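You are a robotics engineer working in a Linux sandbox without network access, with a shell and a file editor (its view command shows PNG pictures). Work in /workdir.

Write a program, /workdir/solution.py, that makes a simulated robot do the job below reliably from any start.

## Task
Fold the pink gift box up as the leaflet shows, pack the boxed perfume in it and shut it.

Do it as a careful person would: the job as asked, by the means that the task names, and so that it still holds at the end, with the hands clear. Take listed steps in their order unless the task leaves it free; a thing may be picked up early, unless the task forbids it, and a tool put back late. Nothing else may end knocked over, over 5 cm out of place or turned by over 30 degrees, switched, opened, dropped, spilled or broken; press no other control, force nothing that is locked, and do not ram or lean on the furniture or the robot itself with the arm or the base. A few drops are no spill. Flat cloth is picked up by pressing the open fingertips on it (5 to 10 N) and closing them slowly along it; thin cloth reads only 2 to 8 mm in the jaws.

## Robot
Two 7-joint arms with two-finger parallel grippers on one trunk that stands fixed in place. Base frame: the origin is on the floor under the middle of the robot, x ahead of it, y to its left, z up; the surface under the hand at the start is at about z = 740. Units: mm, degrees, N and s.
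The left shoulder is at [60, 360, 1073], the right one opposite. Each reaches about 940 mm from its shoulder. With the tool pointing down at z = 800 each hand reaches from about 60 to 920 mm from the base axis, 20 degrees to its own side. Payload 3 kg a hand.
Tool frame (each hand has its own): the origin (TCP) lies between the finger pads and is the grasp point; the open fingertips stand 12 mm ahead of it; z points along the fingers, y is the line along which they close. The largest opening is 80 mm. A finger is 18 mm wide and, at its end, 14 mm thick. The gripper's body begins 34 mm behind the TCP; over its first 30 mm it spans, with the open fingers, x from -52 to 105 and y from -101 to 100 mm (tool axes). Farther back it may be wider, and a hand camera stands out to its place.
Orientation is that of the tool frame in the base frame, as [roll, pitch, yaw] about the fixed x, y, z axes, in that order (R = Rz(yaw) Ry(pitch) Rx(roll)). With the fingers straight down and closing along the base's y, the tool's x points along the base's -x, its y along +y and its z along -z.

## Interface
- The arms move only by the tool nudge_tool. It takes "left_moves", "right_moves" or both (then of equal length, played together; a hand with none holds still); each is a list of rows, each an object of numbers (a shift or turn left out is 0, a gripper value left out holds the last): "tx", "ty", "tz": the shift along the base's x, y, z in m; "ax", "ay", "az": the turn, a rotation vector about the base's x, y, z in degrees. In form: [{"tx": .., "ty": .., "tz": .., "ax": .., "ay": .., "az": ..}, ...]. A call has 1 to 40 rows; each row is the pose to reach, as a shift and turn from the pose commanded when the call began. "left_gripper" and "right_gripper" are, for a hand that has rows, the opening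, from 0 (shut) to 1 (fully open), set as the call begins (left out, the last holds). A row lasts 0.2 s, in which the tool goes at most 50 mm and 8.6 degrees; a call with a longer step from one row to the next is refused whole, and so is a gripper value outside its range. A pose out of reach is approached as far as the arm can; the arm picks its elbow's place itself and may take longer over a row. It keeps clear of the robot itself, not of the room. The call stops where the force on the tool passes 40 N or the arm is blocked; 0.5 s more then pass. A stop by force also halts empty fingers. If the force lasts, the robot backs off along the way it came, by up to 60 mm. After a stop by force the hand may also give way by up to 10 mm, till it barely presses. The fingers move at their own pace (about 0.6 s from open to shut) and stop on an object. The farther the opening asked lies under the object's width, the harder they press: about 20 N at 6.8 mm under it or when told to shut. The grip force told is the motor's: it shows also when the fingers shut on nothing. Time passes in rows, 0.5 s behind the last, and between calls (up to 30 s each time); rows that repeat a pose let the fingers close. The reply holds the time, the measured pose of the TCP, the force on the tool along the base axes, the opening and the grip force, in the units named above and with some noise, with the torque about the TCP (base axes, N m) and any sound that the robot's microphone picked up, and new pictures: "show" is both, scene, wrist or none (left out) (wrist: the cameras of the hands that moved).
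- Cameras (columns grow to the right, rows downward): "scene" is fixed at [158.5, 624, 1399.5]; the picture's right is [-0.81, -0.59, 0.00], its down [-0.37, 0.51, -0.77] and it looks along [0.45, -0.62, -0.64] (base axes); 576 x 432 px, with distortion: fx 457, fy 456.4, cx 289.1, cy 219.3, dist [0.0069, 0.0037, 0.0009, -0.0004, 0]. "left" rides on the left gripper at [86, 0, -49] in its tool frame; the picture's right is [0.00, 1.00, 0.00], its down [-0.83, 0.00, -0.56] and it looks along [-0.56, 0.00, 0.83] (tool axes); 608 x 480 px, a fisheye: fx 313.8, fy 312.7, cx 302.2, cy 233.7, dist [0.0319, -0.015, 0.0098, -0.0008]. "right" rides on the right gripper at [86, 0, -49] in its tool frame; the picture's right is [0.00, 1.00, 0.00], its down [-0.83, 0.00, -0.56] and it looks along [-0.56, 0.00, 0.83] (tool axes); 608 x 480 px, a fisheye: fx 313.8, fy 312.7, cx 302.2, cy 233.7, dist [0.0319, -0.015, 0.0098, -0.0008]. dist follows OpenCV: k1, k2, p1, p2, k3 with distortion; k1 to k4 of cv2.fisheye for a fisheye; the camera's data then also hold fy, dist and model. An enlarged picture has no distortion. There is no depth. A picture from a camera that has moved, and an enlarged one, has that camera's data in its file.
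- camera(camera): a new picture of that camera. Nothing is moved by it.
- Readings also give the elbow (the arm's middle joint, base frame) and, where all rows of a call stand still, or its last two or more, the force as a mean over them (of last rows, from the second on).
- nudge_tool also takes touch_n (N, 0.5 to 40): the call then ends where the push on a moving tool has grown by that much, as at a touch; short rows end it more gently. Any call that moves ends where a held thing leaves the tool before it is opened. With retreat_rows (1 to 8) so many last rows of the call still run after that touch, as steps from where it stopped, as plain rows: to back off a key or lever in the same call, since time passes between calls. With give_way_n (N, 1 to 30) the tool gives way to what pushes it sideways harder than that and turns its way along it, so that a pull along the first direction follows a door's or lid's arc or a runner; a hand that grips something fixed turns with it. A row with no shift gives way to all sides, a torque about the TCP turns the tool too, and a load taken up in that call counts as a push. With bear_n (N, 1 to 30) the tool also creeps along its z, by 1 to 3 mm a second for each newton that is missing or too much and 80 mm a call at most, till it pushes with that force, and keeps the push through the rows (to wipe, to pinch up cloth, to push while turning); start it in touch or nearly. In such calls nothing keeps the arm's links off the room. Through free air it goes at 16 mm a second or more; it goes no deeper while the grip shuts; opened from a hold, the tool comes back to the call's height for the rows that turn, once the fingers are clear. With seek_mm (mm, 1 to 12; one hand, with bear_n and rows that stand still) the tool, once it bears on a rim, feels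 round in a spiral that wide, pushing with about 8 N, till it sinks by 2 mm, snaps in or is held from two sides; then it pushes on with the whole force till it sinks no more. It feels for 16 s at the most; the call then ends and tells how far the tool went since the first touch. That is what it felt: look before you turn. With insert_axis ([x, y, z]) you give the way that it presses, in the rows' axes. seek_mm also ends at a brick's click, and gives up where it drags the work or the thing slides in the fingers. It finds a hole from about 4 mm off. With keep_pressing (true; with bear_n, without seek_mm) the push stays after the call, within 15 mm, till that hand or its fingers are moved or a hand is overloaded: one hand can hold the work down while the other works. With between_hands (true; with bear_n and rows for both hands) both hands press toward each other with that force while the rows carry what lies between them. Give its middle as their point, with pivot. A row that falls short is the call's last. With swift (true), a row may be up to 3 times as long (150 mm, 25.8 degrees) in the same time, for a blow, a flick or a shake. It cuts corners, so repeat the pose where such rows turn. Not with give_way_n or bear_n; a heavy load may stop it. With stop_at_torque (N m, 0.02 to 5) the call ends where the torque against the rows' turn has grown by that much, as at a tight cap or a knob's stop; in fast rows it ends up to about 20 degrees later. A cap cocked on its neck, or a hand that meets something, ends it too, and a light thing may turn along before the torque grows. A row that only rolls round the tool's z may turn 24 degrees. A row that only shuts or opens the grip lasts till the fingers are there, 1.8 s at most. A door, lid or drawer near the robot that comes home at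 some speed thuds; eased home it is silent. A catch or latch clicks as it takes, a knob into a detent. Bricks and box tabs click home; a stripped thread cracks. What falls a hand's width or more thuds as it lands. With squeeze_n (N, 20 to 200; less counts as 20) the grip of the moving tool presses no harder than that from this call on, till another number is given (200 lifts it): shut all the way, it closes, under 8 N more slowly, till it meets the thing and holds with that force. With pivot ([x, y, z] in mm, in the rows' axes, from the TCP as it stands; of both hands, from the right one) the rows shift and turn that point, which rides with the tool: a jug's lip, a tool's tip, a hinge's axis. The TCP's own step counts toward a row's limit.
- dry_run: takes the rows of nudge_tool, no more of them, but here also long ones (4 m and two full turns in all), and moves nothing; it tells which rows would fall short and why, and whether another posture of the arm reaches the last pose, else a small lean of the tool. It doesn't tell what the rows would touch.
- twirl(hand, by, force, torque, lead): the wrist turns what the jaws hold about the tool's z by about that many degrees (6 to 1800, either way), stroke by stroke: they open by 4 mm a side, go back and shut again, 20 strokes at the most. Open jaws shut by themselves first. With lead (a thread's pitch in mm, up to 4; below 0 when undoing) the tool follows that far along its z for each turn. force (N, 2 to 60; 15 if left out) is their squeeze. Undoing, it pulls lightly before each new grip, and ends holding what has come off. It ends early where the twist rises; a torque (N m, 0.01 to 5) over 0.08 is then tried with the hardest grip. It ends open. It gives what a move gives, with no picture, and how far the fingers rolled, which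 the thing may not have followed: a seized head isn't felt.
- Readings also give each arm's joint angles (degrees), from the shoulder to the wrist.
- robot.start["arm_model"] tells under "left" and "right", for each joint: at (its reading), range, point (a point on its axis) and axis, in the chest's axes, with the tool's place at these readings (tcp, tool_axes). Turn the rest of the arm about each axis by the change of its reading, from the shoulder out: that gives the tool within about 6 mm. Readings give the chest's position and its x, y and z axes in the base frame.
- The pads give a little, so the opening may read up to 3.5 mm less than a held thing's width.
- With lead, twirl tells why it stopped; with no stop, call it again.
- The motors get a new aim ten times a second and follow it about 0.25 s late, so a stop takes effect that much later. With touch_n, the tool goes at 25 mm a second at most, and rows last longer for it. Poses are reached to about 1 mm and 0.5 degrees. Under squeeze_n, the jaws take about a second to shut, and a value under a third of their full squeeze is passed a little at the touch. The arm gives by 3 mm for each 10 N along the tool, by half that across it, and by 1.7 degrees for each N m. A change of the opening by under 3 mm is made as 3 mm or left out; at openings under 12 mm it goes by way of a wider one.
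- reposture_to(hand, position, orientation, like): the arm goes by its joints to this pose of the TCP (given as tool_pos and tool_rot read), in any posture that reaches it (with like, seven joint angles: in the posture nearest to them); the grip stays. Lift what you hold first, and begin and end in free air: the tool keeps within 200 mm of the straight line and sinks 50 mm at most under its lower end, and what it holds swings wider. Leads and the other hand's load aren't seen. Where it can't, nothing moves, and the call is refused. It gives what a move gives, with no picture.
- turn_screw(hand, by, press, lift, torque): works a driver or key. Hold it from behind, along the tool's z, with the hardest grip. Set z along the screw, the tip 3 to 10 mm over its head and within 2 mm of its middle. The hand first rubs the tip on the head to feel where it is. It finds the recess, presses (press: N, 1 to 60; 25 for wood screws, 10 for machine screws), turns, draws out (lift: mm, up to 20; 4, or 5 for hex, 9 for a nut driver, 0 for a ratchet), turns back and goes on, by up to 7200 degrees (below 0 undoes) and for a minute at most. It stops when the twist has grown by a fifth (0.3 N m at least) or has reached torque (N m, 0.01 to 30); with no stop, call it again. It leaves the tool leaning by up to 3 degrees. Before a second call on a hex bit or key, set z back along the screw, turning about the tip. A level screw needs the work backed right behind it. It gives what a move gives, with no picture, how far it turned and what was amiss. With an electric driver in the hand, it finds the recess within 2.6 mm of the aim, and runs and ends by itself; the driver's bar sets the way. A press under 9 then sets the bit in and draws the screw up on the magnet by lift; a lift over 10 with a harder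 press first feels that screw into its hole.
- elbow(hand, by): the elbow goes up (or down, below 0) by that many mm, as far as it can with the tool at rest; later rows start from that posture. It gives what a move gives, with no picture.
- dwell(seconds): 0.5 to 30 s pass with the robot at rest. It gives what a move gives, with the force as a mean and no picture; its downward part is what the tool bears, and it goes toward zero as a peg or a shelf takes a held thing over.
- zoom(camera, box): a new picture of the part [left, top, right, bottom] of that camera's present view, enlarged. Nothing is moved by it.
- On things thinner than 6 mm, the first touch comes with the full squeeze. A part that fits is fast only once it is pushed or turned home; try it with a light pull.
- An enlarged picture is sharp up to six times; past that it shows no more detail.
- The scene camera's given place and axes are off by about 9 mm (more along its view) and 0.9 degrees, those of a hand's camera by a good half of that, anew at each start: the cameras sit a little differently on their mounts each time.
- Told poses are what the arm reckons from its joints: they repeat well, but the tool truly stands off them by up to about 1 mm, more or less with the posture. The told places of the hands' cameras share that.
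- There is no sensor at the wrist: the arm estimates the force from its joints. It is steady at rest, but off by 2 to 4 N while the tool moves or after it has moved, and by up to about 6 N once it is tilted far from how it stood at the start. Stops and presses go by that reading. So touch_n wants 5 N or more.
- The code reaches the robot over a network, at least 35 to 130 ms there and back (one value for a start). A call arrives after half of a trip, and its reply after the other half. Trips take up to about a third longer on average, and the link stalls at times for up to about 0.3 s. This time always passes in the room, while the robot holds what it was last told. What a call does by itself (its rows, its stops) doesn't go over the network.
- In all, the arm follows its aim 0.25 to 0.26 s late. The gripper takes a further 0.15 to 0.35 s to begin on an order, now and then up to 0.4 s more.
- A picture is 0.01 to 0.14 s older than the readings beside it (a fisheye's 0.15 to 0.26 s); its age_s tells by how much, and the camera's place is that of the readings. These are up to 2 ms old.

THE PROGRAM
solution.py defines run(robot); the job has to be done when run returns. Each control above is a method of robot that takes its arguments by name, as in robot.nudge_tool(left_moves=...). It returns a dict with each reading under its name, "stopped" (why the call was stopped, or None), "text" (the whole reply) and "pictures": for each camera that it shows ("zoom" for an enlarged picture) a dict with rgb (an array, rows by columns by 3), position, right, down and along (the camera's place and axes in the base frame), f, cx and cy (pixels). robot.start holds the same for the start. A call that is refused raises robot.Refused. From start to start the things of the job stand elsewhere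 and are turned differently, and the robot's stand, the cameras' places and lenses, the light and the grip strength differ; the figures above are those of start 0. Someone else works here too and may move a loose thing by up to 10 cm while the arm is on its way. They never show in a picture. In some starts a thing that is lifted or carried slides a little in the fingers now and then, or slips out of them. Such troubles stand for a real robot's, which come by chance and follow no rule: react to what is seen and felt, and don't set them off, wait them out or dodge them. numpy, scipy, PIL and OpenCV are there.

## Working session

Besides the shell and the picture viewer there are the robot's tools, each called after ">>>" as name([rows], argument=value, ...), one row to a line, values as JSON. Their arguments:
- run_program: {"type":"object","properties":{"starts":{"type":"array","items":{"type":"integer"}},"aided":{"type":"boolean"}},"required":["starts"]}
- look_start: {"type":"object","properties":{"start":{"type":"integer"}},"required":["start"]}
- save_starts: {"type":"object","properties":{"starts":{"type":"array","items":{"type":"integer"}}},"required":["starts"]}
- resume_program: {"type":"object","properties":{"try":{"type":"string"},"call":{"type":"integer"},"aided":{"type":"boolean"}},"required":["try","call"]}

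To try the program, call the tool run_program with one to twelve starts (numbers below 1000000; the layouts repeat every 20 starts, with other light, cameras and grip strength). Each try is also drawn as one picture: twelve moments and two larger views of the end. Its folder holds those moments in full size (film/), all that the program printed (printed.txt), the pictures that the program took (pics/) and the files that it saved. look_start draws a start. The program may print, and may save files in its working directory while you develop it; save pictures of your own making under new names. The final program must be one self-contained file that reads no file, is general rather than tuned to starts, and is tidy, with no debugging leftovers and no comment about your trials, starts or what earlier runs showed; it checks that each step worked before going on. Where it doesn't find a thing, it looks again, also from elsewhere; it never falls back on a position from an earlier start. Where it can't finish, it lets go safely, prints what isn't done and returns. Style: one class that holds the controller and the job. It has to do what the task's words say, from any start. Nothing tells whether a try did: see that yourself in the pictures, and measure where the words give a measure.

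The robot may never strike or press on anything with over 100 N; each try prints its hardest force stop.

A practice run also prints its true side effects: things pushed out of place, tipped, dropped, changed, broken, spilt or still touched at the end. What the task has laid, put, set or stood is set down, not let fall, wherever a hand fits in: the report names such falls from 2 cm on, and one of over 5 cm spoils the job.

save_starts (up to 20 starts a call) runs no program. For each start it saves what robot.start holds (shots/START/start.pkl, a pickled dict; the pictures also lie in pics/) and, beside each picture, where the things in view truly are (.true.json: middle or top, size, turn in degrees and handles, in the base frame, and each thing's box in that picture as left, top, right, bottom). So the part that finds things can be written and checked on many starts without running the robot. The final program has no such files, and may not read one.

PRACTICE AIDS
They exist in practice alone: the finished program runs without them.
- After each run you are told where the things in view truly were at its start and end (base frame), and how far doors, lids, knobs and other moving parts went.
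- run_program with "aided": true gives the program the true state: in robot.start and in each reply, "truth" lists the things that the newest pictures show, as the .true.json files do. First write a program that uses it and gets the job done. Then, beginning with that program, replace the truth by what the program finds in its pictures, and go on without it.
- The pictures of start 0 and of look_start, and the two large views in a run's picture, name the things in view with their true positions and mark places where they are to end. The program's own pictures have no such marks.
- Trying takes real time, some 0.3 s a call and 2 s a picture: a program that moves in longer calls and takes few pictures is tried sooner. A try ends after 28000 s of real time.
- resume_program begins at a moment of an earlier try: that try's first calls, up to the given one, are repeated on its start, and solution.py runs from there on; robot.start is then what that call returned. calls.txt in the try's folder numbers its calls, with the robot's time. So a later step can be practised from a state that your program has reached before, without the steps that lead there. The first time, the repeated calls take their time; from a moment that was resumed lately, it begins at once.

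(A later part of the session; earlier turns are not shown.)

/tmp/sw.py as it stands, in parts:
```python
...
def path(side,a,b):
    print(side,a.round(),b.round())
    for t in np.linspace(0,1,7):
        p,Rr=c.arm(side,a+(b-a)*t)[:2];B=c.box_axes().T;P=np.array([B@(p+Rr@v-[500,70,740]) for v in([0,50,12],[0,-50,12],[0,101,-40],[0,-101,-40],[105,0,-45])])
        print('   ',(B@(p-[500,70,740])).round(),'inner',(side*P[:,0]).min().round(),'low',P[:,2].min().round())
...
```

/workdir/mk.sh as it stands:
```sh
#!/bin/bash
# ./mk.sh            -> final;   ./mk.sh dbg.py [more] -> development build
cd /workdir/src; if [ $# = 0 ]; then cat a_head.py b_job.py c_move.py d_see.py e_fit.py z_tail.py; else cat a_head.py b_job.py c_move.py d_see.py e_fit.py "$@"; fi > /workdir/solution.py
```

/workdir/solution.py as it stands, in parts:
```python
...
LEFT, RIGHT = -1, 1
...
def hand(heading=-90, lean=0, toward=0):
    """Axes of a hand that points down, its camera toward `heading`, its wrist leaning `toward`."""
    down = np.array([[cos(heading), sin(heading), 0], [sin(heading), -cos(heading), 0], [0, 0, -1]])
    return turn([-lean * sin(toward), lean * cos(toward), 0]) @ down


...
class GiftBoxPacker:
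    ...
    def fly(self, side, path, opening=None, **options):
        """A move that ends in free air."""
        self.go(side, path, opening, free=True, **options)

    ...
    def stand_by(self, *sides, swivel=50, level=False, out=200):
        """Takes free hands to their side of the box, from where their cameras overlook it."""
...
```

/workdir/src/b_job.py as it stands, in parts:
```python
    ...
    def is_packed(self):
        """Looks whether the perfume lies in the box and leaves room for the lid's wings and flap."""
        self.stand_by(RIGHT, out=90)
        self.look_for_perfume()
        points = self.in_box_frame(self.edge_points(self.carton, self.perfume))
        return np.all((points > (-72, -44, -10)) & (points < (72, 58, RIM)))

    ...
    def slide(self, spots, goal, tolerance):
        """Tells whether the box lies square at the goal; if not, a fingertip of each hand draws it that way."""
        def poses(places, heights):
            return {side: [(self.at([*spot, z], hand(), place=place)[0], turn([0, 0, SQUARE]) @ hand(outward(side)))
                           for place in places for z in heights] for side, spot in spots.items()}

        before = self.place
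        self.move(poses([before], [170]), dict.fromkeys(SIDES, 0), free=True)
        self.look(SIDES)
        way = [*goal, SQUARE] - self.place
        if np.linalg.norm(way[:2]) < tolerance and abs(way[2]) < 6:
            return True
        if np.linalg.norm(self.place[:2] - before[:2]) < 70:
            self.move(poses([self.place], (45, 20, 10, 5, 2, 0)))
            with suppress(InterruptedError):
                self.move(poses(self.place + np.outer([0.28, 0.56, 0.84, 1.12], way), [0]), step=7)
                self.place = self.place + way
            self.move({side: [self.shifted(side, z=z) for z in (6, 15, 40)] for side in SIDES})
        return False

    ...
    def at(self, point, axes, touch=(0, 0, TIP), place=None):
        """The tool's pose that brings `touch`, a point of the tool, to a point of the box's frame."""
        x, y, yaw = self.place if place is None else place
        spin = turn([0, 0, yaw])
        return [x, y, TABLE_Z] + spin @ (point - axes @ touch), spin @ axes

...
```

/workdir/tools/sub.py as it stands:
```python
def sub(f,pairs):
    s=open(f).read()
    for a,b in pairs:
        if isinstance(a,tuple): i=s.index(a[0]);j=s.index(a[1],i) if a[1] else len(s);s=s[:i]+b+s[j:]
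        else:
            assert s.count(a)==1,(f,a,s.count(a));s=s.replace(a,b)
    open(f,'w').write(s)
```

```bash
cd /workdir && cat > /tmp/p1.py <<'E'
import sys; sys.path.insert(0,'tools')
from sub import sub
sub('src/b_job.py',[
("(45, 20, 10, 5, 2, 0)))","(45, 20, 10, 6, 4, 3, 2, 1, 0)))"),
("        self.stand_by(RIGHT, out=90)\n","        self.fly(RIGHT, [self.at([-15, -20, 145], hand(0))], 80)\n"),
])
E
python /tmp/p1.py && ./mk.sh dbg.py && python -c "import ast;ast.parse(open('solution.py').read())" && grep -n "145\], hand(0)\|6, 4, 3, 2, 1" solution.py
```

```text
498:        self.fly(RIGHT, [self.at([-15, -20, 145], hand(0))], 80)
580:            self.move(poses([self.place], (45, 20, 10, 6, 4, 3, 2, 1, 0)))
```

>>> run_program(starts=[21,25,27,29,33,35,36,37], aided=true)

```text
start 21: the program ran to its end; ended at 666 s after 375 calls; force stops 0; side effects: none; picture: runs/046_start21/film.png
truly, at the start (base frame, mm): pink gift box middle [476.0, 267.0, 741.0], turned -88.0 degrees; boxed perfume middle [526.0, -36.0, 756.0], turned -68.0 degrees; pink gift box inside top [480.0, 267.0, 743.0], turned -88.0 degrees; pink gift box left inner wall middle [470.0, 449.0, 741.0], turned to 0.0 degrees (shut 90.0, open 0.0); pink gift box left wall top middle [471.0, 417.0, 741.0], turned to 0.0 degrees (shut 90.0, open 0.0); pink gift box left back ear middle [554.0, 378.0, 741.0], turned to 0.0 degrees (shut 90.0, open 0.0); pink gift box left outer wall middle [472.0, 384.0, 741.0], turned to -0.0 degrees (shut 90.0, open 0.0); pink gift box right inner wall middle [481.0, 85.0, 741.0], turned to 0.0 degrees (shut 90.0, open 0.0); pink gift box left lid wing middle [638.0, 370.0, 741.0], turned to 0.0 degrees (shut 90.0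, open 0.0); pink gift box right wall top middle [480.0, 117.0, 741.0], turned to 0.0 degrees (shut 90.0, open 0.0); pink gift box left front ear middle [391.0, 373.0, 741.0], turned to -0.0 degrees (shut 90.0, open 0.0); pink gift box right back ear middle [560.0, 161.0, 741.0], turned to 0.0 degrees (shut 90.0, open 0.0); pink gift box right outer wall middle [479.0, 150.0, 741.0], turned to -0.0 degrees (shut 90.0, open 0.0); pink gift box back wall middle [559.0, 269.0, 741.0], turned to -0.0 degrees (shut 90.0, open 0.0); pink gift box lid middle [640.0, 272.0, 741.0], turned to -0.0 degrees (shut 90.0, open 0.0); pink gift box right lid wing middle [643.0, 174.0, 741.0], turned to 0.0 degrees (shut 90.0, open 0.0)
truly, at the end (base frame, mm): pink gift box right wall top middle [483.0, -19.0, 800.0], turned to 87.9 degrees (shut 90.0, open 0.0); pink gift box left wall top middle [500.0, 150.0, 799.0], turned to 94.9 degrees (shut 90.0, open 0.0); pink gift box right outer wall middle [482.0, -23.0, 771.0], turned to 89.5 degrees (shut 90.0, open 0.0); pink gift box right lid wing middle [484.0, -10.0, 776.0], turned to 93.6 degrees (shut 90.0, open 0.0); pink gift box right inner wall middle [483.0, -16.0, 771.0], turned to 91.4 degrees (shut 90.0, open 0.0); pink gift box left outer wall middle [500.0, 153.0, 771.0], turned to 89.5 degrees (shut 90.0, open 0.0); pink gift box left inner wall middle [500.0, 146.0, 770.0], turned to 84.4 degrees (shut 90.0, open 0.0); pink gift box left lid wing middle [500.0, 140.0, 776.0], turned to 94.9 degrees (shut 90.0, open 0.0); pink gift box lid middle [492.0, 65.0, 797.0], turned to 91.5 degrees (shut 90.0, open 0.0); pink gift box front wall middle [437.0, 71.0, 770.0], turned to 89.6 degrees (shut 90.0, open 0.0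); pink gift box tuck flap middle [440.0, 71.0, 770.0], turned to 88.0 degrees (shut 90.0, open 0.0); pink gift box back wall middle [545.0, 60.0, 771.0], turned to 90.9 degrees (shut 90.0, open 0.0); gift box leaflet middle [900.0, 245.0, 873.0], turned -96.0 degrees; blue lead middle [687.0, -390.0, 742.0]
truly, parts that move: pink gift box left inner wall turns from 90 (shut) to 0 (open) degrees: 0 at the start, 0 to 103.2 on the way, 84.4 at the end; pink gift box left wall top turns from 90 (shut) to 0 (open) degrees: 0 at the start, -0.2 to 99.2 on the way, 94.9 at the end; pink gift box left back ear turns from 90 (shut) to 0 (open) degrees: 0 at the start, -17.4 to 143.2 on the way, 89.5 at the end; pink gift box left outer wall turns from 90 (shut) to 0 (open) degrees: -0 at the start, -0.1 to 90.4 on the way, 89.5 at the end; pink gift box right inner wall turns from 90 (shut) to 0 (open) degrees: 0 at the start, 0 to 119.3 on the way, 91.4 at the end; pink gift box left lid wing turns from 90 (shut) to 0 (open) degrees: 0 at the start, -0.1 to 163.6 on the way, 94.9 at the end; pink gift box right wall top turns from 90 (shut) to 0 (open) degrees: 0 at the start, -0.2 to 89.5 on the way, 87.9 at the end; pink gift box left front ear turns from 90 (shut) to 0 (open) degrees: -0 at the start, -16.9 to 145.8 on the way, 89.5 at the end
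FAILED fold_flap 0 call 309
The perfume is packed and the box is shut.

start 25: the program ran to its end; ended at 628 s after 362 calls; force stops 1, the hardest at 40 N; side effects: none; picture: runs/046_start25/film.png
truly, at the start (base frame, mm): pink gift box middle [534.0, 7.0, 741.0], turned -116.0 degrees; boxed perfume middle [543.0, -265.0, 756.0], turned -115.0 degrees; pink gift box inside top [537.0, 6.0, 743.0], turned -116.0 degrees; pink gift box right lid wing middle [640.0, -152.0, 741.0], turned to 0.0 degrees (shut 90.0, open 0.0); pink gift box right back ear middle [560.0, -126.0, 741.0], turned to 0.0 degrees (shut 90.0, open 0.0); pink gift box right inner wall middle [455.0, -157.0, 741.0], turned to 0.0 degrees (shut 90.0, open 0.0); pink gift box right wall top middle [469.0, -128.0, 741.0], turned to 0.0 degrees (shut 90.0, open 0.0); pink gift box right outer wall middle [483.0, -99.0, 741.0], turned to -0.0 degrees (shut 90.0, open 0.0); pink gift box lid middle [682.0, -64.0, 741.0], turned to -0.0 degrees (shut 90.0, open 0.0); pink gift box tuck flap middle [752.0, -97.0, 741.0], turned to -0.0 degrees (shut 90.0, open 0.0); pink gift box left outer wall middle [584.0, 113.0, 741.0], turned to -0.0 degrees (shut 90.0, open 0.0); pink gift box left wall top middle [598.0, 143.0, 741.0], turned to 0.0 degrees (shut 90.0, open 0.0); pink gift box left inner wall middle [612.0, 171.0, 741.0], turned to 0.0 degrees (shut 90.0, open 0.0); pink gift box back wall middle [609.0, -29.0, 741.0], turned to -0.0 degrees (shut 90.0, open 0.0); pink gift box left front ear middle [507.0, 140.0, 741.0], turned to -0.0 degrees (shut 90.0, open 0.0); pink gift box left back ear middle [654.0, 70.0, 741.0], turned to 0.0 degrees (shut 90.0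, open 0.0)
truly, at the end (base frame, mm): pink gift box right wall top middle [497.0, -16.0, 800.0], turned to 87.7 degrees (shut 90.0, open 0.0); pink gift box left wall top middle [504.0, 154.0, 799.0], turned to 94.9 degrees (shut 90.0, open 0.0); pink gift box right outer wall middle [497.0, -19.0, 771.0], turned to 89.5 degrees (shut 90.0, open 0.0); pink gift box right lid wing middle [498.0, -7.0, 776.0], turned to 92.4 degrees (shut 90.0, open 0.0); pink gift box right inner wall middle [497.0, -12.0, 771.0], turned to 91.6 degrees (shut 90.0, open 0.0); pink gift box left outer wall middle [504.0, 158.0, 771.0], turned to 89.6 degrees (shut 90.0, open 0.0); pink gift box left inner wall middle [503.0, 151.0, 770.0], turned to 84.9 degrees (shut 90.0, open 0.0); pink gift box left lid wing middle [504.0, 145.0, 776.0], turned to 92.6 degrees (shut 90.0, open 0.0); pink gift box lid middle [501.0, 69.0, 797.0], turned to 91.5 degrees (shut 90.0, open 0.0); pink gift box front wall middle [446.0, 71.0, 770.0], turned to 89.4 degrees (shut 90.0, open 0.0); pink gift box tuck flap middle [449.0, 71.0, 769.0], turned to 88.0 degrees (shut 90.0, open 0.0); pink gift box back wall middle [554.0, 67.0, 771.0], turned to 91.0 degrees (shut 90.0, open 0.0)
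truly, parts that move: pink gift box right lid wing turns from 90 (shut) to 0 (open) degrees: 0 at the start, -0.1 to 159.4 on the way, 92.4 at the end; pink gift box right back ear turns from 90 (shut) to 0 (open) degrees: 0 at the start, -18.8 to 142.6 on the way, 89.5 at the end; pink gift box right inner wall turns from 90 (shut) to 0 (open) degrees: 0 at the start, 0 to 117.4 on the way, 91.6 at the end; pink gift box right wall top turns from 90 (shut) to 0 (open) degrees: 0 at the start, -0.2 to 89 on the way, 87.7 at the end; pink gift box right outer wall turns from 90 (shut) to 0 (open) degrees: -0 at the start, -0.4 to 90.5 on the way, 89.5 at the end; pink gift box lid turns from 90 (shut) to 0 (open) degrees: -0 at the start, -92.7 to 91.5 on the way, 91.5 at the end; pink gift box tuck flap turns from 90 (shut) to 0 (open) degrees: -0 at the start, -6.1 to 126.5 on the way, 88 at the end; pink gift box left outer wall turns from 90 (shut) to 0 (open) degrees: -0 at the start, -0 to 90.4 on the way, 89.6 at the end
The perfume is packed and the box is shut.

start 27: the program ran to its end; ended at 662 s after 384 calls; force stops 1, the hardest at 40 N; side effects: none; picture: runs/046_start27/film.png
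truly, at the start (base frame, mm): pink gift box middle [431.0, 168.0, 741.0], turned -133.0 degrees; boxed perfume middle [458.0, -166.0, 756.0], turned -88.0 degrees; pink gift box inside top [434.0, 165.0, 743.0], turned -133.0 degrees; pink gift box left inner wall middle [556.0, 300.0, 741.0], turned to 0.0 degrees (shut 90.0, open 0.0); pink gift box left wall top middle [534.0, 277.0, 741.0], turned to 0.0 degrees (shut 90.0, open 0.0); pink gift box left outer wall middle [512.0, 253.0, 741.0], turned to -0.0 degrees (shut 90.0, open 0.0); pink gift box left front ear middle [446.0, 303.0, 741.0], turned to -0.0 degrees (shut 90.0, open 0.0); pink gift box left back ear middle [565.0, 191.0, 741.0], turned to 0.0 degrees (shut 90.0, open 0.0); pink gift box left lid wing middle [618.0, 126.0, 741.0], turned to 0.0 degrees (shut 90.0, open 0.0); pink gift box front wall middle [371.0, 224.0, 741.0], turned to 0.0 degrees (shut 90.0, open 0.0); pink gift box back wall middle [491.0, 110.0, 741.0], turned to -0.0 degrees (shut 90.0, open 0.0); pink gift box tuck flap middle [607.0, 1.0, 741.0], turned to -0.0 degrees (shut 90.0, open 0.0); purple pyjama top middle [863.0, -280.0, 784.0], its own corners (two of the hem, then the upper outer ends) [[957.0, -282.0, 743.0], [851.0, -298.0, 742.0], [957.0, -160.0, 752.0], [925.0, -347.0, 741.0]], the middle of its top edge [757.0, -237.0, 744.0], 12% lying open; pink gift box right lid wing middle [483.0, -17.0, 741.0], turned to 0.0 degrees (shut 90.0, open 0.0); pink gift box lid middle [550.0, 55.0, 741.0], turned to -0.0 degrees (shut 90.0, open 0.0); gift box leaflet middle [880.0, 244.0, 873.0], turned -85.0 degrees
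truly, at the end (base frame, mm): pink gift box right wall top middle [500.0, -16.0, 800.0], turned to 87.7 degrees (shut 90.0, open 0.0); pink gift box left wall top middle [504.0, 155.0, 800.0], turned to 88.7 degrees (shut 90.0, open 0.0); pink gift box right outer wall middle [500.0, -19.0, 771.0], turned to 89.5 degrees (shut 90.0, open 0.0); pink gift box right lid wing middle [501.0, -6.0, 776.0], turned to 94.6 degrees (shut 90.0, open 0.0); pink gift box right inner wall middle [500.0, -12.0, 771.0], turned to 91.6 degrees (shut 90.0, open 0.0); pink gift box left outer wall middle [504.0, 158.0, 771.0], turned to 89.5 degrees (shut 90.0, open 0.0); pink gift box left inner wall middle [503.0, 151.0, 771.0], turned to 90.6 degrees (shut 90.0, open 0.0); pink gift box left lid wing middle [504.0, 145.0, 776.0], turned to 94.7 degrees (shut 90.0, open 0.0); pink gift box lid middle [502.0, 70.0, 797.0], turned to 91.5 degrees (shut 90.0, open 0.0); pink gift box front wall middle [448.0, 71.0, 770.0], turned to 89.4 degrees (shut 90.0, open 0.0); pink gift box tuck flap middle [451.0, 71.0, 769.0], turned to 88.1 degrees (shut 90.0, open 0.0); pink gift box back wall middle [555.0, 69.0, 771.0], turned to 91.0 degrees (shut 90.0, open 0.0); gift box leaflet middle [880.0, 244.0, 873.0], turned -85.0 degrees; blue lead middle [559.0, -467.0, 742.0]; blue plug middle [667.0, -444.0, 745.0], turned -96.0 degrees
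truly, parts that move: pink gift box left inner wall turns from 90 (shut) to 0 (open) degrees: 0 at the start, 0 to 104.8 on the way, 90.6 at the end; pink gift box left wall top turns from 90 (shut) to 0 (open) degrees: 0 at the start, -0.2 to 99.2 on the way, 88.7 at the end; pink gift box left outer wall turns from 90 (shut) to 0 (open) degrees: -0 at the start, -0.1 to 90.4 on the way, 89.5 at the end; pink gift box left front ear turns from 90 (shut) to 0 (open) degrees: -0 at the start, -14.3 to 144.7 on the way, 89.5 at the end; pink gift box left back ear turns from 90 (shut) to 0 (open) degrees: 0 at the start, -19.8 to 141.5 on the way, 89.5 at the end; pink gift box left lid wing turns from 90 (shut) to 0 (open) degrees: 0 at the start, -0.1 to 162.2 on the way, 94.7 at the end; pink gift box front wall turns from 90 (shut) to 0 (open) degrees: 0 at the start, 0 to 143.3 on the way, 89.4 at the end; pink gift box back wall turns from 90 (shut) to 0 (open) degrees: -0 at the start, -0.4 to 145.1 on the way, 91 at the end
Broken off: stopped in row 14 (right hand): the held thing left the tool; the commanded pose is now the measured one
FAILED pack_perfume 0 call 323
The perfume is packed and the box is shut.

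start 29: the program ran to its end; ended at 624 s after 360 calls; force stops 0; side effects: none; picture: runs/046_start29/film.png
truly, at the start (base frame, mm): pink gift box middle [587.0, 192.0, 741.0], turned -88.0 degrees; boxed perfume middle [520.0, -167.0, 756.0], turned 61.0 degrees; pink gift box inside top [591.0, 192.0, 743.0], turned -88.0 degrees; pink gift box right inner wall middle [595.0, 11.0, 741.0], turned to 0.0 degrees (shut 90.0, open 0.0); pink gift box left front ear middle [501.0, 297.0, 741.0], turned to -0.0 degrees (shut 90.0, open 0.0); pink gift box right wall top middle [594.0, 42.0, 741.0], turned to 0.0 degrees (shut 90.0, open 0.0); pink gift box front wall middle [505.0, 189.0, 741.0], turned to 0.0 degrees (shut 90.0, open 0.0); pink gift box left outer wall middle [582.0, 309.0, 741.0], turned to -0.0 degrees (shut 90.0, open 0.0); pink gift box left wall top middle [581.0, 342.0, 741.0], turned to 0.0 degrees (shut 90.0, open 0.0); pink gift box right outer wall middle [592.0, 75.0, 741.0], turned to -0.0 degrees (shut 90.0, open 0.0); pink gift box left inner wall middle [579.0, 374.0, 741.0], turned to 0.0 degrees (shut 90.0, open 0.0); pink gift box right front ear middle [510.0, 80.0, 741.0], turned to -0.0 degrees (shut 90.0, open 0.0); pink gift box right back ear middle [673.0, 87.0, 741.0], turned to 0.0 degrees (shut 90.0, open 0.0); pink gift box left back ear middle [664.0, 304.0, 741.0], turned to 0.0 degrees (shut 90.0, open 0.0); pink gift box back wall middle [670.0, 196.0, 741.0], turned to -0.0 degrees (shut 90.0, open 0.0); blue lead middle [654.0, -505.0, 742.0]
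truly, at the end (base frame, mm): pink gift box right wall top middle [488.0, -25.0, 800.0], turned to 87.8 degrees (shut 90.0, open 0.0); pink gift box left wall top middle [496.0, 145.0, 800.0], turned to 89.7 degrees (shut 90.0, open 0.0); pink gift box right outer wall middle [488.0, -29.0, 771.0], turned to 89.5 degrees (shut 90.0, open 0.0); pink gift box right lid wing middle [489.0, -16.0, 776.0], turned to 93.5 degrees (shut 90.0, open 0.0); pink gift box right inner wall middle [488.0, -21.0, 771.0], turned to 91.4 degrees (shut 90.0, open 0.0); pink gift box left outer wall middle [496.0, 148.0, 771.0], turned to 89.5 degrees (shut 90.0, open 0.0); pink gift box left inner wall middle [496.0, 141.0, 771.0], turned to 89.6 degrees (shut 90.0, open 0.0); pink gift box left lid wing middle [497.0, 135.0, 776.0], turned to 94.8 degrees (shut 90.0, open 0.0); pink gift box lid middle [493.0, 60.0, 797.0], turned to 91.5 degrees (shut 90.0, open 0.0); pink gift box front wall middle [438.0, 62.0, 770.0], turned to 89.3 degrees (shut 90.0, open 0.0); pink gift box tuck flap middle [441.0, 62.0, 769.0], turned to 88.0 degrees (shut 90.0, open 0.0); pink gift box back wall middle [546.0, 57.0, 771.0], turned to 91.0 degrees (shut 90.0, open 0.0)
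truly, parts that move: pink gift box right inner wall turns from 90 (shut) to 0 (open) degrees: 0 at the start, 0 to 117.8 on the way, 91.4 at the end; pink gift box left front ear turns from 90 (shut) to 0 (open) degrees: -0 at the start, -15.3 to 146.8 on the way, 89.5 at the end; pink gift box right wall top turns from 90 (shut) to 0 (open) degrees: 0 at the start, -0.2 to 89.3 on the way, 87.8 at the end; pink gift box front wall turns from 90 (shut) to 0 (open) degrees: 0 at the start, 0 to 143.7 on the way, 89.3 at the end; pink gift box left outer wall turns from 90 (shut) to 0 (open) degrees: -0 at the start, -0.1 to 90.4 on the way, 89.5 at the end; pink gift box left wall top turns from 90 (shut) to 0 (open) degrees: 0 at the start, -0.2 to 99.1 on the way, 89.7 at the end; pink gift box right outer wall turns from 90 (shut) to 0 (open) degrees: -0 at the start, -0.6 to 90.5 on the way, 89.5 at the end; pink gift box left inner wall turns from 90 (shut) to 0 (open) degrees: 0 at the start, 0 to 102.6 on the way, 89.6 at the end
The perfume is packed and the box is shut.

start 33: the program ran to its end; ended at 628 s after 356 calls; force stops 0; side effects: none; picture: runs/046_start33/film.png
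truly, at the start (base frame, mm): pink gift box middle [387.0, 72.0, 741.0], turned -86.0 degrees; boxed perfume middle [418.0, -208.0, 756.0], turned -101.0 degrees; pink gift box inside top [391.0, 73.0, 743.0], turned -86.0 degrees; gift box leaflet middle [805.0, 215.0, 873.0], turned -88.0 degrees; purple pyjama top middle [822.0, -306.0, 784.0], its own corners (two of the hem, then the upper outer ends) [[916.0, -304.0, 743.0], [811.0, -324.0, 742.0], [911.0, -183.0, 752.0], [887.0, -370.0, 741.0]], the middle of its top edge [714.0, -267.0, 744.0], 12% lying open; pink gift box left lid wing middle [545.0, 181.0, 741.0], turned to 0.0 degrees (shut 90.0, open 0.0); lit mirror middle [757.0, -491.0, 845.0], turned -94.0 degrees; blue plug middle [633.0, -477.0, 745.0], turned -94.0 degrees; pink gift box left back ear middle [461.0, 186.0, 741.0], turned to 0.0 degrees (shut 90.0, open 0.0); blue lead middle [526.0, -505.0, 742.0]; pink gift box tuck flap middle [629.0, 88.0, 741.0], turned to -0.0 degrees (shut 90.0, open 0.0); pink gift box lid middle [551.0, 83.0, 741.0], turned to -0.0 degrees (shut 90.0, open 0.0); pink gift box left inner wall middle [375.0, 254.0, 741.0], turned to 0.0 degrees (shut 90.0, open 0.0); blue plug middle [628.0, -545.0, 744.0], turned -94.0 degrees; pink gift box left wall top middle [377.0, 222.0, 741.0], turned to 0.0 degrees (shut 90.0, open 0.0); pink gift box left outer wall middle [379.0, 190.0, 741.0], turned to -0.0 degrees (shut 90.0, open 0.0)
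truly, at the end (base frame, mm): pink gift box right wall top middle [485.0, -11.0, 800.0], turned to 87.8 degrees (shut 90.0, open 0.0); pink gift box left wall top middle [496.0, 159.0, 799.0], turned to 94.9 degrees (shut 90.0, open 0.0); pink gift box right outer wall middle [484.0, -15.0, 771.0], turned to 89.5 degrees (shut 90.0, open 0.0); pink gift box right lid wing middle [486.0, -4.0, 776.0], turned to 88.9 degrees (shut 90.0, open 0.0); pink gift box right inner wall middle [485.0, -8.0, 771.0], turned to 91.5 degrees (shut 90.0, open 0.0); pink gift box left outer wall middle [496.0, 162.0, 771.0], turned to 89.6 degrees (shut 90.0, open 0.0); pink gift box left lid wing middle [496.0, 151.0, 776.0], turned to 88.5 degrees (shut 90.0, open 0.0); pink gift box left inner wall middle [496.0, 155.0, 770.0], turned to 84.7 degrees (shut 90.0, open 0.0); pink gift box lid middle [491.0, 74.0, 797.0], turned to 91.5 degrees (shut 90.0, open 0.0); pink gift box tuck flap middle [439.0, 77.0, 770.0], turned to 88.0 degrees (shut 90.0, open 0.0); pink gift box front wall middle [436.0, 77.0, 770.0], turned to 89.6 degrees (shut 90.0, open 0.0); pink gift box back wall middle [544.0, 70.0, 771.0], turned to 90.9 degrees (shut 90.0, open 0.0); gift box leaflet middle [805.0, 215.0, 873.0], turned -88.0 degrees; purple pyjama top middle [822.0, -306.0, 784.0], its own corners (two of the hem, then the upper outer ends) [[916.0, -304.0, 743.0], [811.0, -324.0, 742.0], [911.0, -183.0, 752.0], [887.0, -370.0, 741.0]], the middle of its top edge [714.0, -267.0, 744.0], 12% lying open; blue lead middle [526.0, -505.0, 742.0]
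truly, parts that move: pink gift box left lid wing turns from 90 (shut) to 0 (open) degrees: 0 at the start, -0.2 to 163.1 on the way, 88.5 at the end; pink gift box left back ear turns from 90 (shut) to 0 (open) degrees: 0 at the start, -20.8 to 142.7 on the way, 89.5 at the end; pink gift box tuck flap turns from 90 (shut) to 0 (open) degrees: -0 at the start, -5.7 to 126.9 on the way, 88 at the end; pink gift box lid turns from 90 (shut) to 0 (open) degrees: -0 at the start, -92.2 to 91.5 on the way, 91.5 at the end; pink gift box left inner wall turns from 90 (shut) to 0 (open) degrees: 0 at the start, 0 to 104.1 on the way, 84.7 at the end; pink gift box left wall top turns from 90 (shut) to 0 (open) degrees: 0 at the start, -0.2 to 98.9 on the way, 94.9 at the end; pink gift box left outer wall turns from 90 (shut) to 0 (open) degrees: -0 at the start, -0.4 to 90.5 on the way, 89.6 at the end; pink gift box right inner wall turns from 90 (shut) to 0 (open) degrees: 0 at the start, 0 to 117.3 on the way, 91.5 at the end
The perfume is packed and the box is shut.

start 35: the program ran to its end; ended at 636 s after 365 calls; force stops 0; side effects: none; picture: runs/046_start35/film.png
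truly, at the start (base frame, mm): pink gift box middle [438.0, 256.0, 741.0], turned -55.0 degrees; boxed perfume middle [534.0, -200.0, 756.0], turned -38.0 degrees; pink gift box inside top [441.0, 259.0, 743.0], turned -55.0 degrees; pink gift box right inner wall middle [543.0, 108.0, 741.0], turned to 0.0 degrees (shut 90.0, open 0.0); pink gift box right front ear middle [434.0, 120.0, 741.0], turned to -0.0 degrees (shut 90.0, open 0.0); pink gift box right wall top middle [525.0, 134.0, 741.0], turned to 0.0 degrees (shut 90.0, open 0.0); pink gift box left back ear middle [441.0, 392.0, 741.0], turned to 0.0 degrees (shut 90.0, open 0.0); pink gift box left wall top middle [351.0, 378.0, 741.0], turned to 0.0 degrees (shut 90.0, open 0.0); pink gift box left outer wall middle [369.0, 352.0, 741.0], turned to -0.0 degrees (shut 90.0, open 0.0); pink gift box left inner wall middle [332.0, 404.0, 741.0], turned to 0.0 degrees (shut 90.0, open 0.0); pink gift box right outer wall middle [506.0, 161.0, 741.0], turned to -0.0 degrees (shut 90.0, open 0.0); pink gift box left lid wing middle [515.0, 432.0, 741.0], turned to 0.0 degrees (shut 90.0, open 0.0); pink gift box back wall middle [505.0, 305.0, 741.0], turned to -0.0 degrees (shut 90.0, open 0.0); pink gift box left front ear middle [308.0, 297.0, 741.0], turned to -0.0 degrees (shut 90.0, open 0.0); pink gift box lid middle [572.0, 352.0, 741.0], turned to -0.0 degrees (shut 90.0, open 0.0); pink gift box right back ear middle [567.0, 215.0, 741.0], turned to 0.0 degrees (shut 90.0, open 0.0)
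truly, at the end (base frame, mm): pink gift box right wall top middle [487.0, -19.0, 800.0], turned to 88.0 degrees (shut 90.0, open 0.0); pink gift box left wall top middle [494.0, 152.0, 799.0], turned to 94.9 degrees (shut 90.0, open 0.0); pink gift box right outer wall middle [487.0, -22.0, 771.0], turned to 89.5 degrees (shut 90.0, open 0.0); pink gift box right lid wing middle [489.0, -9.0, 776.0], turned to 94.3 degrees (shut 90.0, open 0.0); pink gift box right inner wall middle [487.0, -15.0, 771.0], turned to 91.3 degrees (shut 90.0, open 0.0); pink gift box left outer wall middle [495.0, 155.0, 771.0], turned to 89.5 degrees (shut 90.0, open 0.0); pink gift box left inner wall middle [494.0, 148.0, 770.0], turned to 84.4 degrees (shut 90.0, open 0.0); pink gift box left lid wing middle [495.0, 142.0, 776.0], turned to 94.5 degrees (shut 90.0, open 0.0); pink gift box lid middle [491.0, 66.0, 797.0], turned to 91.5 degrees (shut 90.0, open 0.0); pink gift box front wall middle [437.0, 69.0, 770.0], turned to 89.4 degrees (shut 90.0, open 0.0); pink gift box back wall middle [544.0, 64.0, 771.0], turned to 91.0 degrees (shut 90.0, open 0.0); gift box leaflet middle [875.0, 231.0, 873.0], turned -82.0 degrees
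truly, parts that move: pink gift box right inner wall turns from 90 (shut) to 0 (open) degrees: 0 at the start, 0 to 116.3 on the way, 91.3 at the end; pink gift box right front ear turns from 90 (shut) to 0 (open) degrees: -0 at the start, -16.1 to 146.5 on the way, 89.5 at the end; pink gift box right wall top turns from 90 (shut) to 0 (open) degrees: 0 at the start, -0.2 to 89.3 on the way, 88 at the end; pink gift box left back ear turns from 90 (shut) to 0 (open) degrees: 0 at the start, -21.1 to 143.6 on the way, 89.5 at the end; pink gift box left wall top turns from 90 (shut) to 0 (open) degrees: 0 at the start, -0.2 to 98.9 on the way, 94.9 at the end; pink gift box left outer wall turns from 90 (shut) to 0 (open) degrees: -0 at the start, -0 to 90.4 on the way, 89.5 at the end; pink gift box left inner wall turns from 90 (shut) to 0 (open) degrees: 0 at the start, 0 to 106.9 on the way, 84.4 at the end; pink gift box right outer wall turns from 90 (shut) to 0 (open) degrees: -0 at the start, -0.5 to 90.5 on the way, 89.5 at the end
The perfume is packed and the box is shut.

start 36: the program ran to its end; ended at 657 s after 370 calls; force stops 0; side effects: none; picture: runs/046_start36/film.png
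truly, at the start (base frame, mm): pink gift box middle [496.0, 251.0, 741.0], turned -138.0 degrees; boxed perfume middle [490.0, -117.0, 756.0], turned 56.0 degrees; pink gift box inside top [499.0, 248.0, 743.0], turned -138.0 degrees; pink gift box left front ear middle [521.0, 384.0, 741.0], turned to -0.0 degrees (shut 90.0, open 0.0); pink gift box front wall middle [440.0, 312.0, 741.0], turned to 0.0 degrees (shut 90.0, open 0.0); pink gift box left outer wall middle [583.0, 330.0, 741.0], turned to -0.0 degrees (shut 90.0, open 0.0); pink gift box left wall top middle [607.0, 352.0, 741.0], turned to 0.0 degrees (shut 90.0, open 0.0); pink gift box left inner wall middle [630.0, 373.0, 741.0], turned to 0.0 degrees (shut 90.0, open 0.0); pink gift box right front ear middle [361.0, 238.0, 741.0], turned to -0.0 degrees (shut 90.0, open 0.0); pink gift box left back ear middle [631.0, 264.0, 741.0], turned to 0.0 degrees (shut 90.0, open 0.0); pink gift box back wall middle [552.0, 189.0, 741.0], turned to -0.0 degrees (shut 90.0, open 0.0); pink gift box right outer wall middle [409.0, 172.0, 741.0], turned to -0.0 degrees (shut 90.0, open 0.0); pink gift box right lid wing middle [535.0, 63.0, 741.0], turned to 0.0 degrees (shut 90.0, open 0.0); pink gift box right wall top middle [385.0, 150.0, 741.0], turned to 0.0 degrees (shut 90.0, open 0.0); pink gift box right back ear middle [471.0, 117.0, 741.0], turned to 0.0 degrees (shut 90.0, open 0.0); pink gift box left lid wing middle [680.0, 195.0, 741.0], turned to 0.0 degrees (shut 90.0, open 0.0)
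truly, at the end (base frame, mm): pink gift box right wall top middle [503.0, -7.0, 800.0], turned to 88.6 degrees (shut 90.0, open 0.0); pink gift box left wall top middle [506.0, 163.0, 799.0], turned to 94.7 degrees (shut 90.0, open 0.0); pink gift box right outer wall middle [503.0, -11.0, 771.0], turned to 89.5 degrees (shut 90.0, open 0.0); pink gift box right lid wing middle [504.0, 2.0, 776.0], turned to 92.9 degrees (shut 90.0, open 0.0); pink gift box right inner wall middle [504.0, -4.0, 771.0], turned to 90.7 degrees (shut 90.0, open 0.0); pink gift box left outer wall middle [506.0, 166.0, 771.0], turned to 89.6 degrees (shut 90.0, open 0.0); pink gift box left inner wall middle [506.0, 159.0, 770.0], turned to 84.6 degrees (shut 90.0, open 0.0); pink gift box left lid wing middle [507.0, 153.0, 776.0], turned to 94.4 degrees (shut 90.0, open 0.0); pink gift box lid middle [505.0, 78.0, 797.0], turned to 91.5 degrees (shut 90.0, open 0.0); pink gift box front wall middle [451.0, 79.0, 770.0], turned to 89.4 degrees (shut 90.0, open 0.0); pink gift box back wall middle [558.0, 77.0, 771.0], turned to 91.0 degrees (shut 90.0, open 0.0); gift box leaflet middle [851.0, 266.0, 873.0], turned -87.0 degrees; blue lead middle [660.0, -382.0, 742.0]; blue plug middle [764.0, -344.0, 745.0], turned -88.0 degrees
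truly, parts that move: pink gift box left front ear turns from 90 (shut) to 0 (open) degrees: -0 at the start, -17.6 to 148.4 on the way, 89.5 at the end; pink gift box front wall turns from 90 (shut) to 0 (open) degrees: 0 at the start, 0 to 144.5 on the way, 89.4 at the end; pink gift box left outer wall turns from 90 (shut) to 0 (open) degrees: -0 at the start, -0.1 to 90.5 on the way, 89.6 at the end; pink gift box left wall top turns from 90 (shut) to 0 (open) degrees: 0 at the start, -0.2 to 99.2 on the way, 94.7 at the end; pink gift box left inner wall turns from 90 (shut) to 0 (open) degrees: 0 at the start, 0 to 101.2 on the way, 84.6 at the end; pink gift box right front ear turns from 90 (shut) to 0 (open) degrees: -0 at the start, -17.6 to 148.2 on the way, 89.5 at the end; pink gift box left back ear turns from 90 (shut) to 0 (open) degrees: 0 at the start, -18.8 to 143.5 on the way, 89.5 at the end; pink gift box back wall turns from 90 (shut) to 0 (open) degrees: -0 at the start, -0.5 to 144.7 on the way, 91 at the end
The perfume is packed and the box is shut.

start 37: the program ran to its end; ended at 655 s after 373 calls; force stops 1, the hardest at 40 N; side effects: none; picture: runs/046_start37/film.png
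truly, at the start (base frame, mm): pink gift box middle [597.0, 159.0, 741.0], turned -85.0 degrees; boxed perfume middle [672.0, -133.0, 756.0], turned 69.0 degrees; pink gift box inside top [601.0, 159.0, 743.0], turned -85.0 degrees; pink gift box left front ear middle [507.0, 260.0, 741.0], turned to -0.0 degrees (shut 90.0, open 0.0); pink gift box left inner wall middle [582.0, 340.0, 741.0], turned to 0.0 degrees (shut 90.0, open 0.0); pink gift box left wall top middle [585.0, 308.0, 741.0], turned to 0.0 degrees (shut 90.0, open 0.0); pink gift box left outer wall middle [587.0, 276.0, 741.0], turned to -0.0 degrees (shut 90.0, open 0.0); pink gift box right inner wall middle [612.0, -22.0, 741.0], turned to 0.0 degrees (shut 90.0, open 0.0); pink gift box right wall top middle [609.0, 10.0, 741.0], turned to 0.0 degrees (shut 90.0, open 0.0); pink gift box right front ear middle [524.0, 44.0, 741.0], turned to -0.0 degrees (shut 90.0, open 0.0); pink gift box left back ear middle [669.0, 274.0, 741.0], turned to 0.0 degrees (shut 90.0, open 0.0); pink gift box front wall middle [515.0, 152.0, 741.0], turned to 0.0 degrees (shut 90.0, open 0.0); pink gift box right outer wall middle [607.0, 42.0, 741.0], turned to -0.0 degrees (shut 90.0, open 0.0); pink gift box back wall middle [680.0, 166.0, 741.0], turned to -0.0 degrees (shut 90.0, open 0.0); pink gift box right back ear middle [687.0, 57.0, 741.0], turned to 0.0 degrees (shut 90.0, open 0.0); pink gift box left lid wing middle [753.0, 270.0, 741.0], turned to 0.0 degrees (shut 90.0, open 0.0)
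truly, at the end (base frame, mm): pink gift box right wall top middle [534.0, -7.0, 800.0], turned to 87.2 degrees (shut 90.0, open 0.0); pink gift box left wall top middle [535.0, 164.0, 799.0], turned to 94.4 degrees (shut 90.0, open 0.0); pink gift box right outer wall middle [534.0, -10.0, 771.0], turned to 89.5 degrees (shut 90.0, open 0.0); pink gift box right lid wing middle [535.0, 1.0, 776.0], turned to 89.3 degrees (shut 90.0, open 0.0); pink gift box right inner wall middle [534.0, -3.0, 771.0], turned to 92.1 degrees (shut 90.0, open 0.0); pink gift box left outer wall middle [535.0, 167.0, 771.0], turned to 89.5 degrees (shut 90.0, open 0.0); pink gift box left inner wall middle [535.0, 160.0, 770.0], turned to 84.8 degrees (shut 90.0, open 0.0); pink gift box left lid wing middle [536.0, 154.0, 776.0], turned to 94.7 degrees (shut 90.0, open 0.0); pink gift box lid middle [535.0, 78.0, 797.0], turned to 91.5 degrees (shut 90.0, open 0.0); pink gift box front wall middle [480.0, 79.0, 770.0], turned to 89.4 degrees (shut 90.0, open 0.0); pink gift box tuck flap middle [483.0, 79.0, 769.0], turned to 88.0 degrees (shut 90.0, open 0.0); pink gift box back wall middle [588.0, 78.0, 771.0], turned to 91.0 degrees (shut 90.0, open 0.0)
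truly, parts that move: pink gift box left front ear turns from 90 (shut) to 0 (open) degrees: -0 at the start, -15 to 146.3 on the way, 89.5 at the end; pink gift box left inner wall turns from 90 (shut) to 0 (open) degrees: 0 at the start, 0 to 108.8 on the way, 84.8 at the end; pink gift box left wall top turns from 90 (shut) to 0 (open) degrees: 0 at the start, -0.2 to 98.8 on the way, 94.4 at the end; pink gift box left outer wall turns from 90 (shut) to 0 (open) degrees: -0 at the start, -0 to 90.4 on the way, 89.5 at the end; pink gift box right inner wall turns from 90 (shut) to 0 (open) degrees: 0 at the start, 0 to 119.2 on the way, 92.1 at the end; pink gift box right wall top turns from 90 (shut) to 0 (open) degrees: 0 at the start, -0.2 to 89.3 on the way, 87.2 at the end; pink gift box right front ear turns from 90 (shut) to 0 (open) degrees: -0 at the start, -15 to 147.3 on the way, 89.5 at the end; pink gift box left back ear turns from 90 (shut) to 0 (open) degrees: 0 at the start, -17.8 to 143.3 on the way, 89.5 at the end
The perfume is packed and the box is shut.
```

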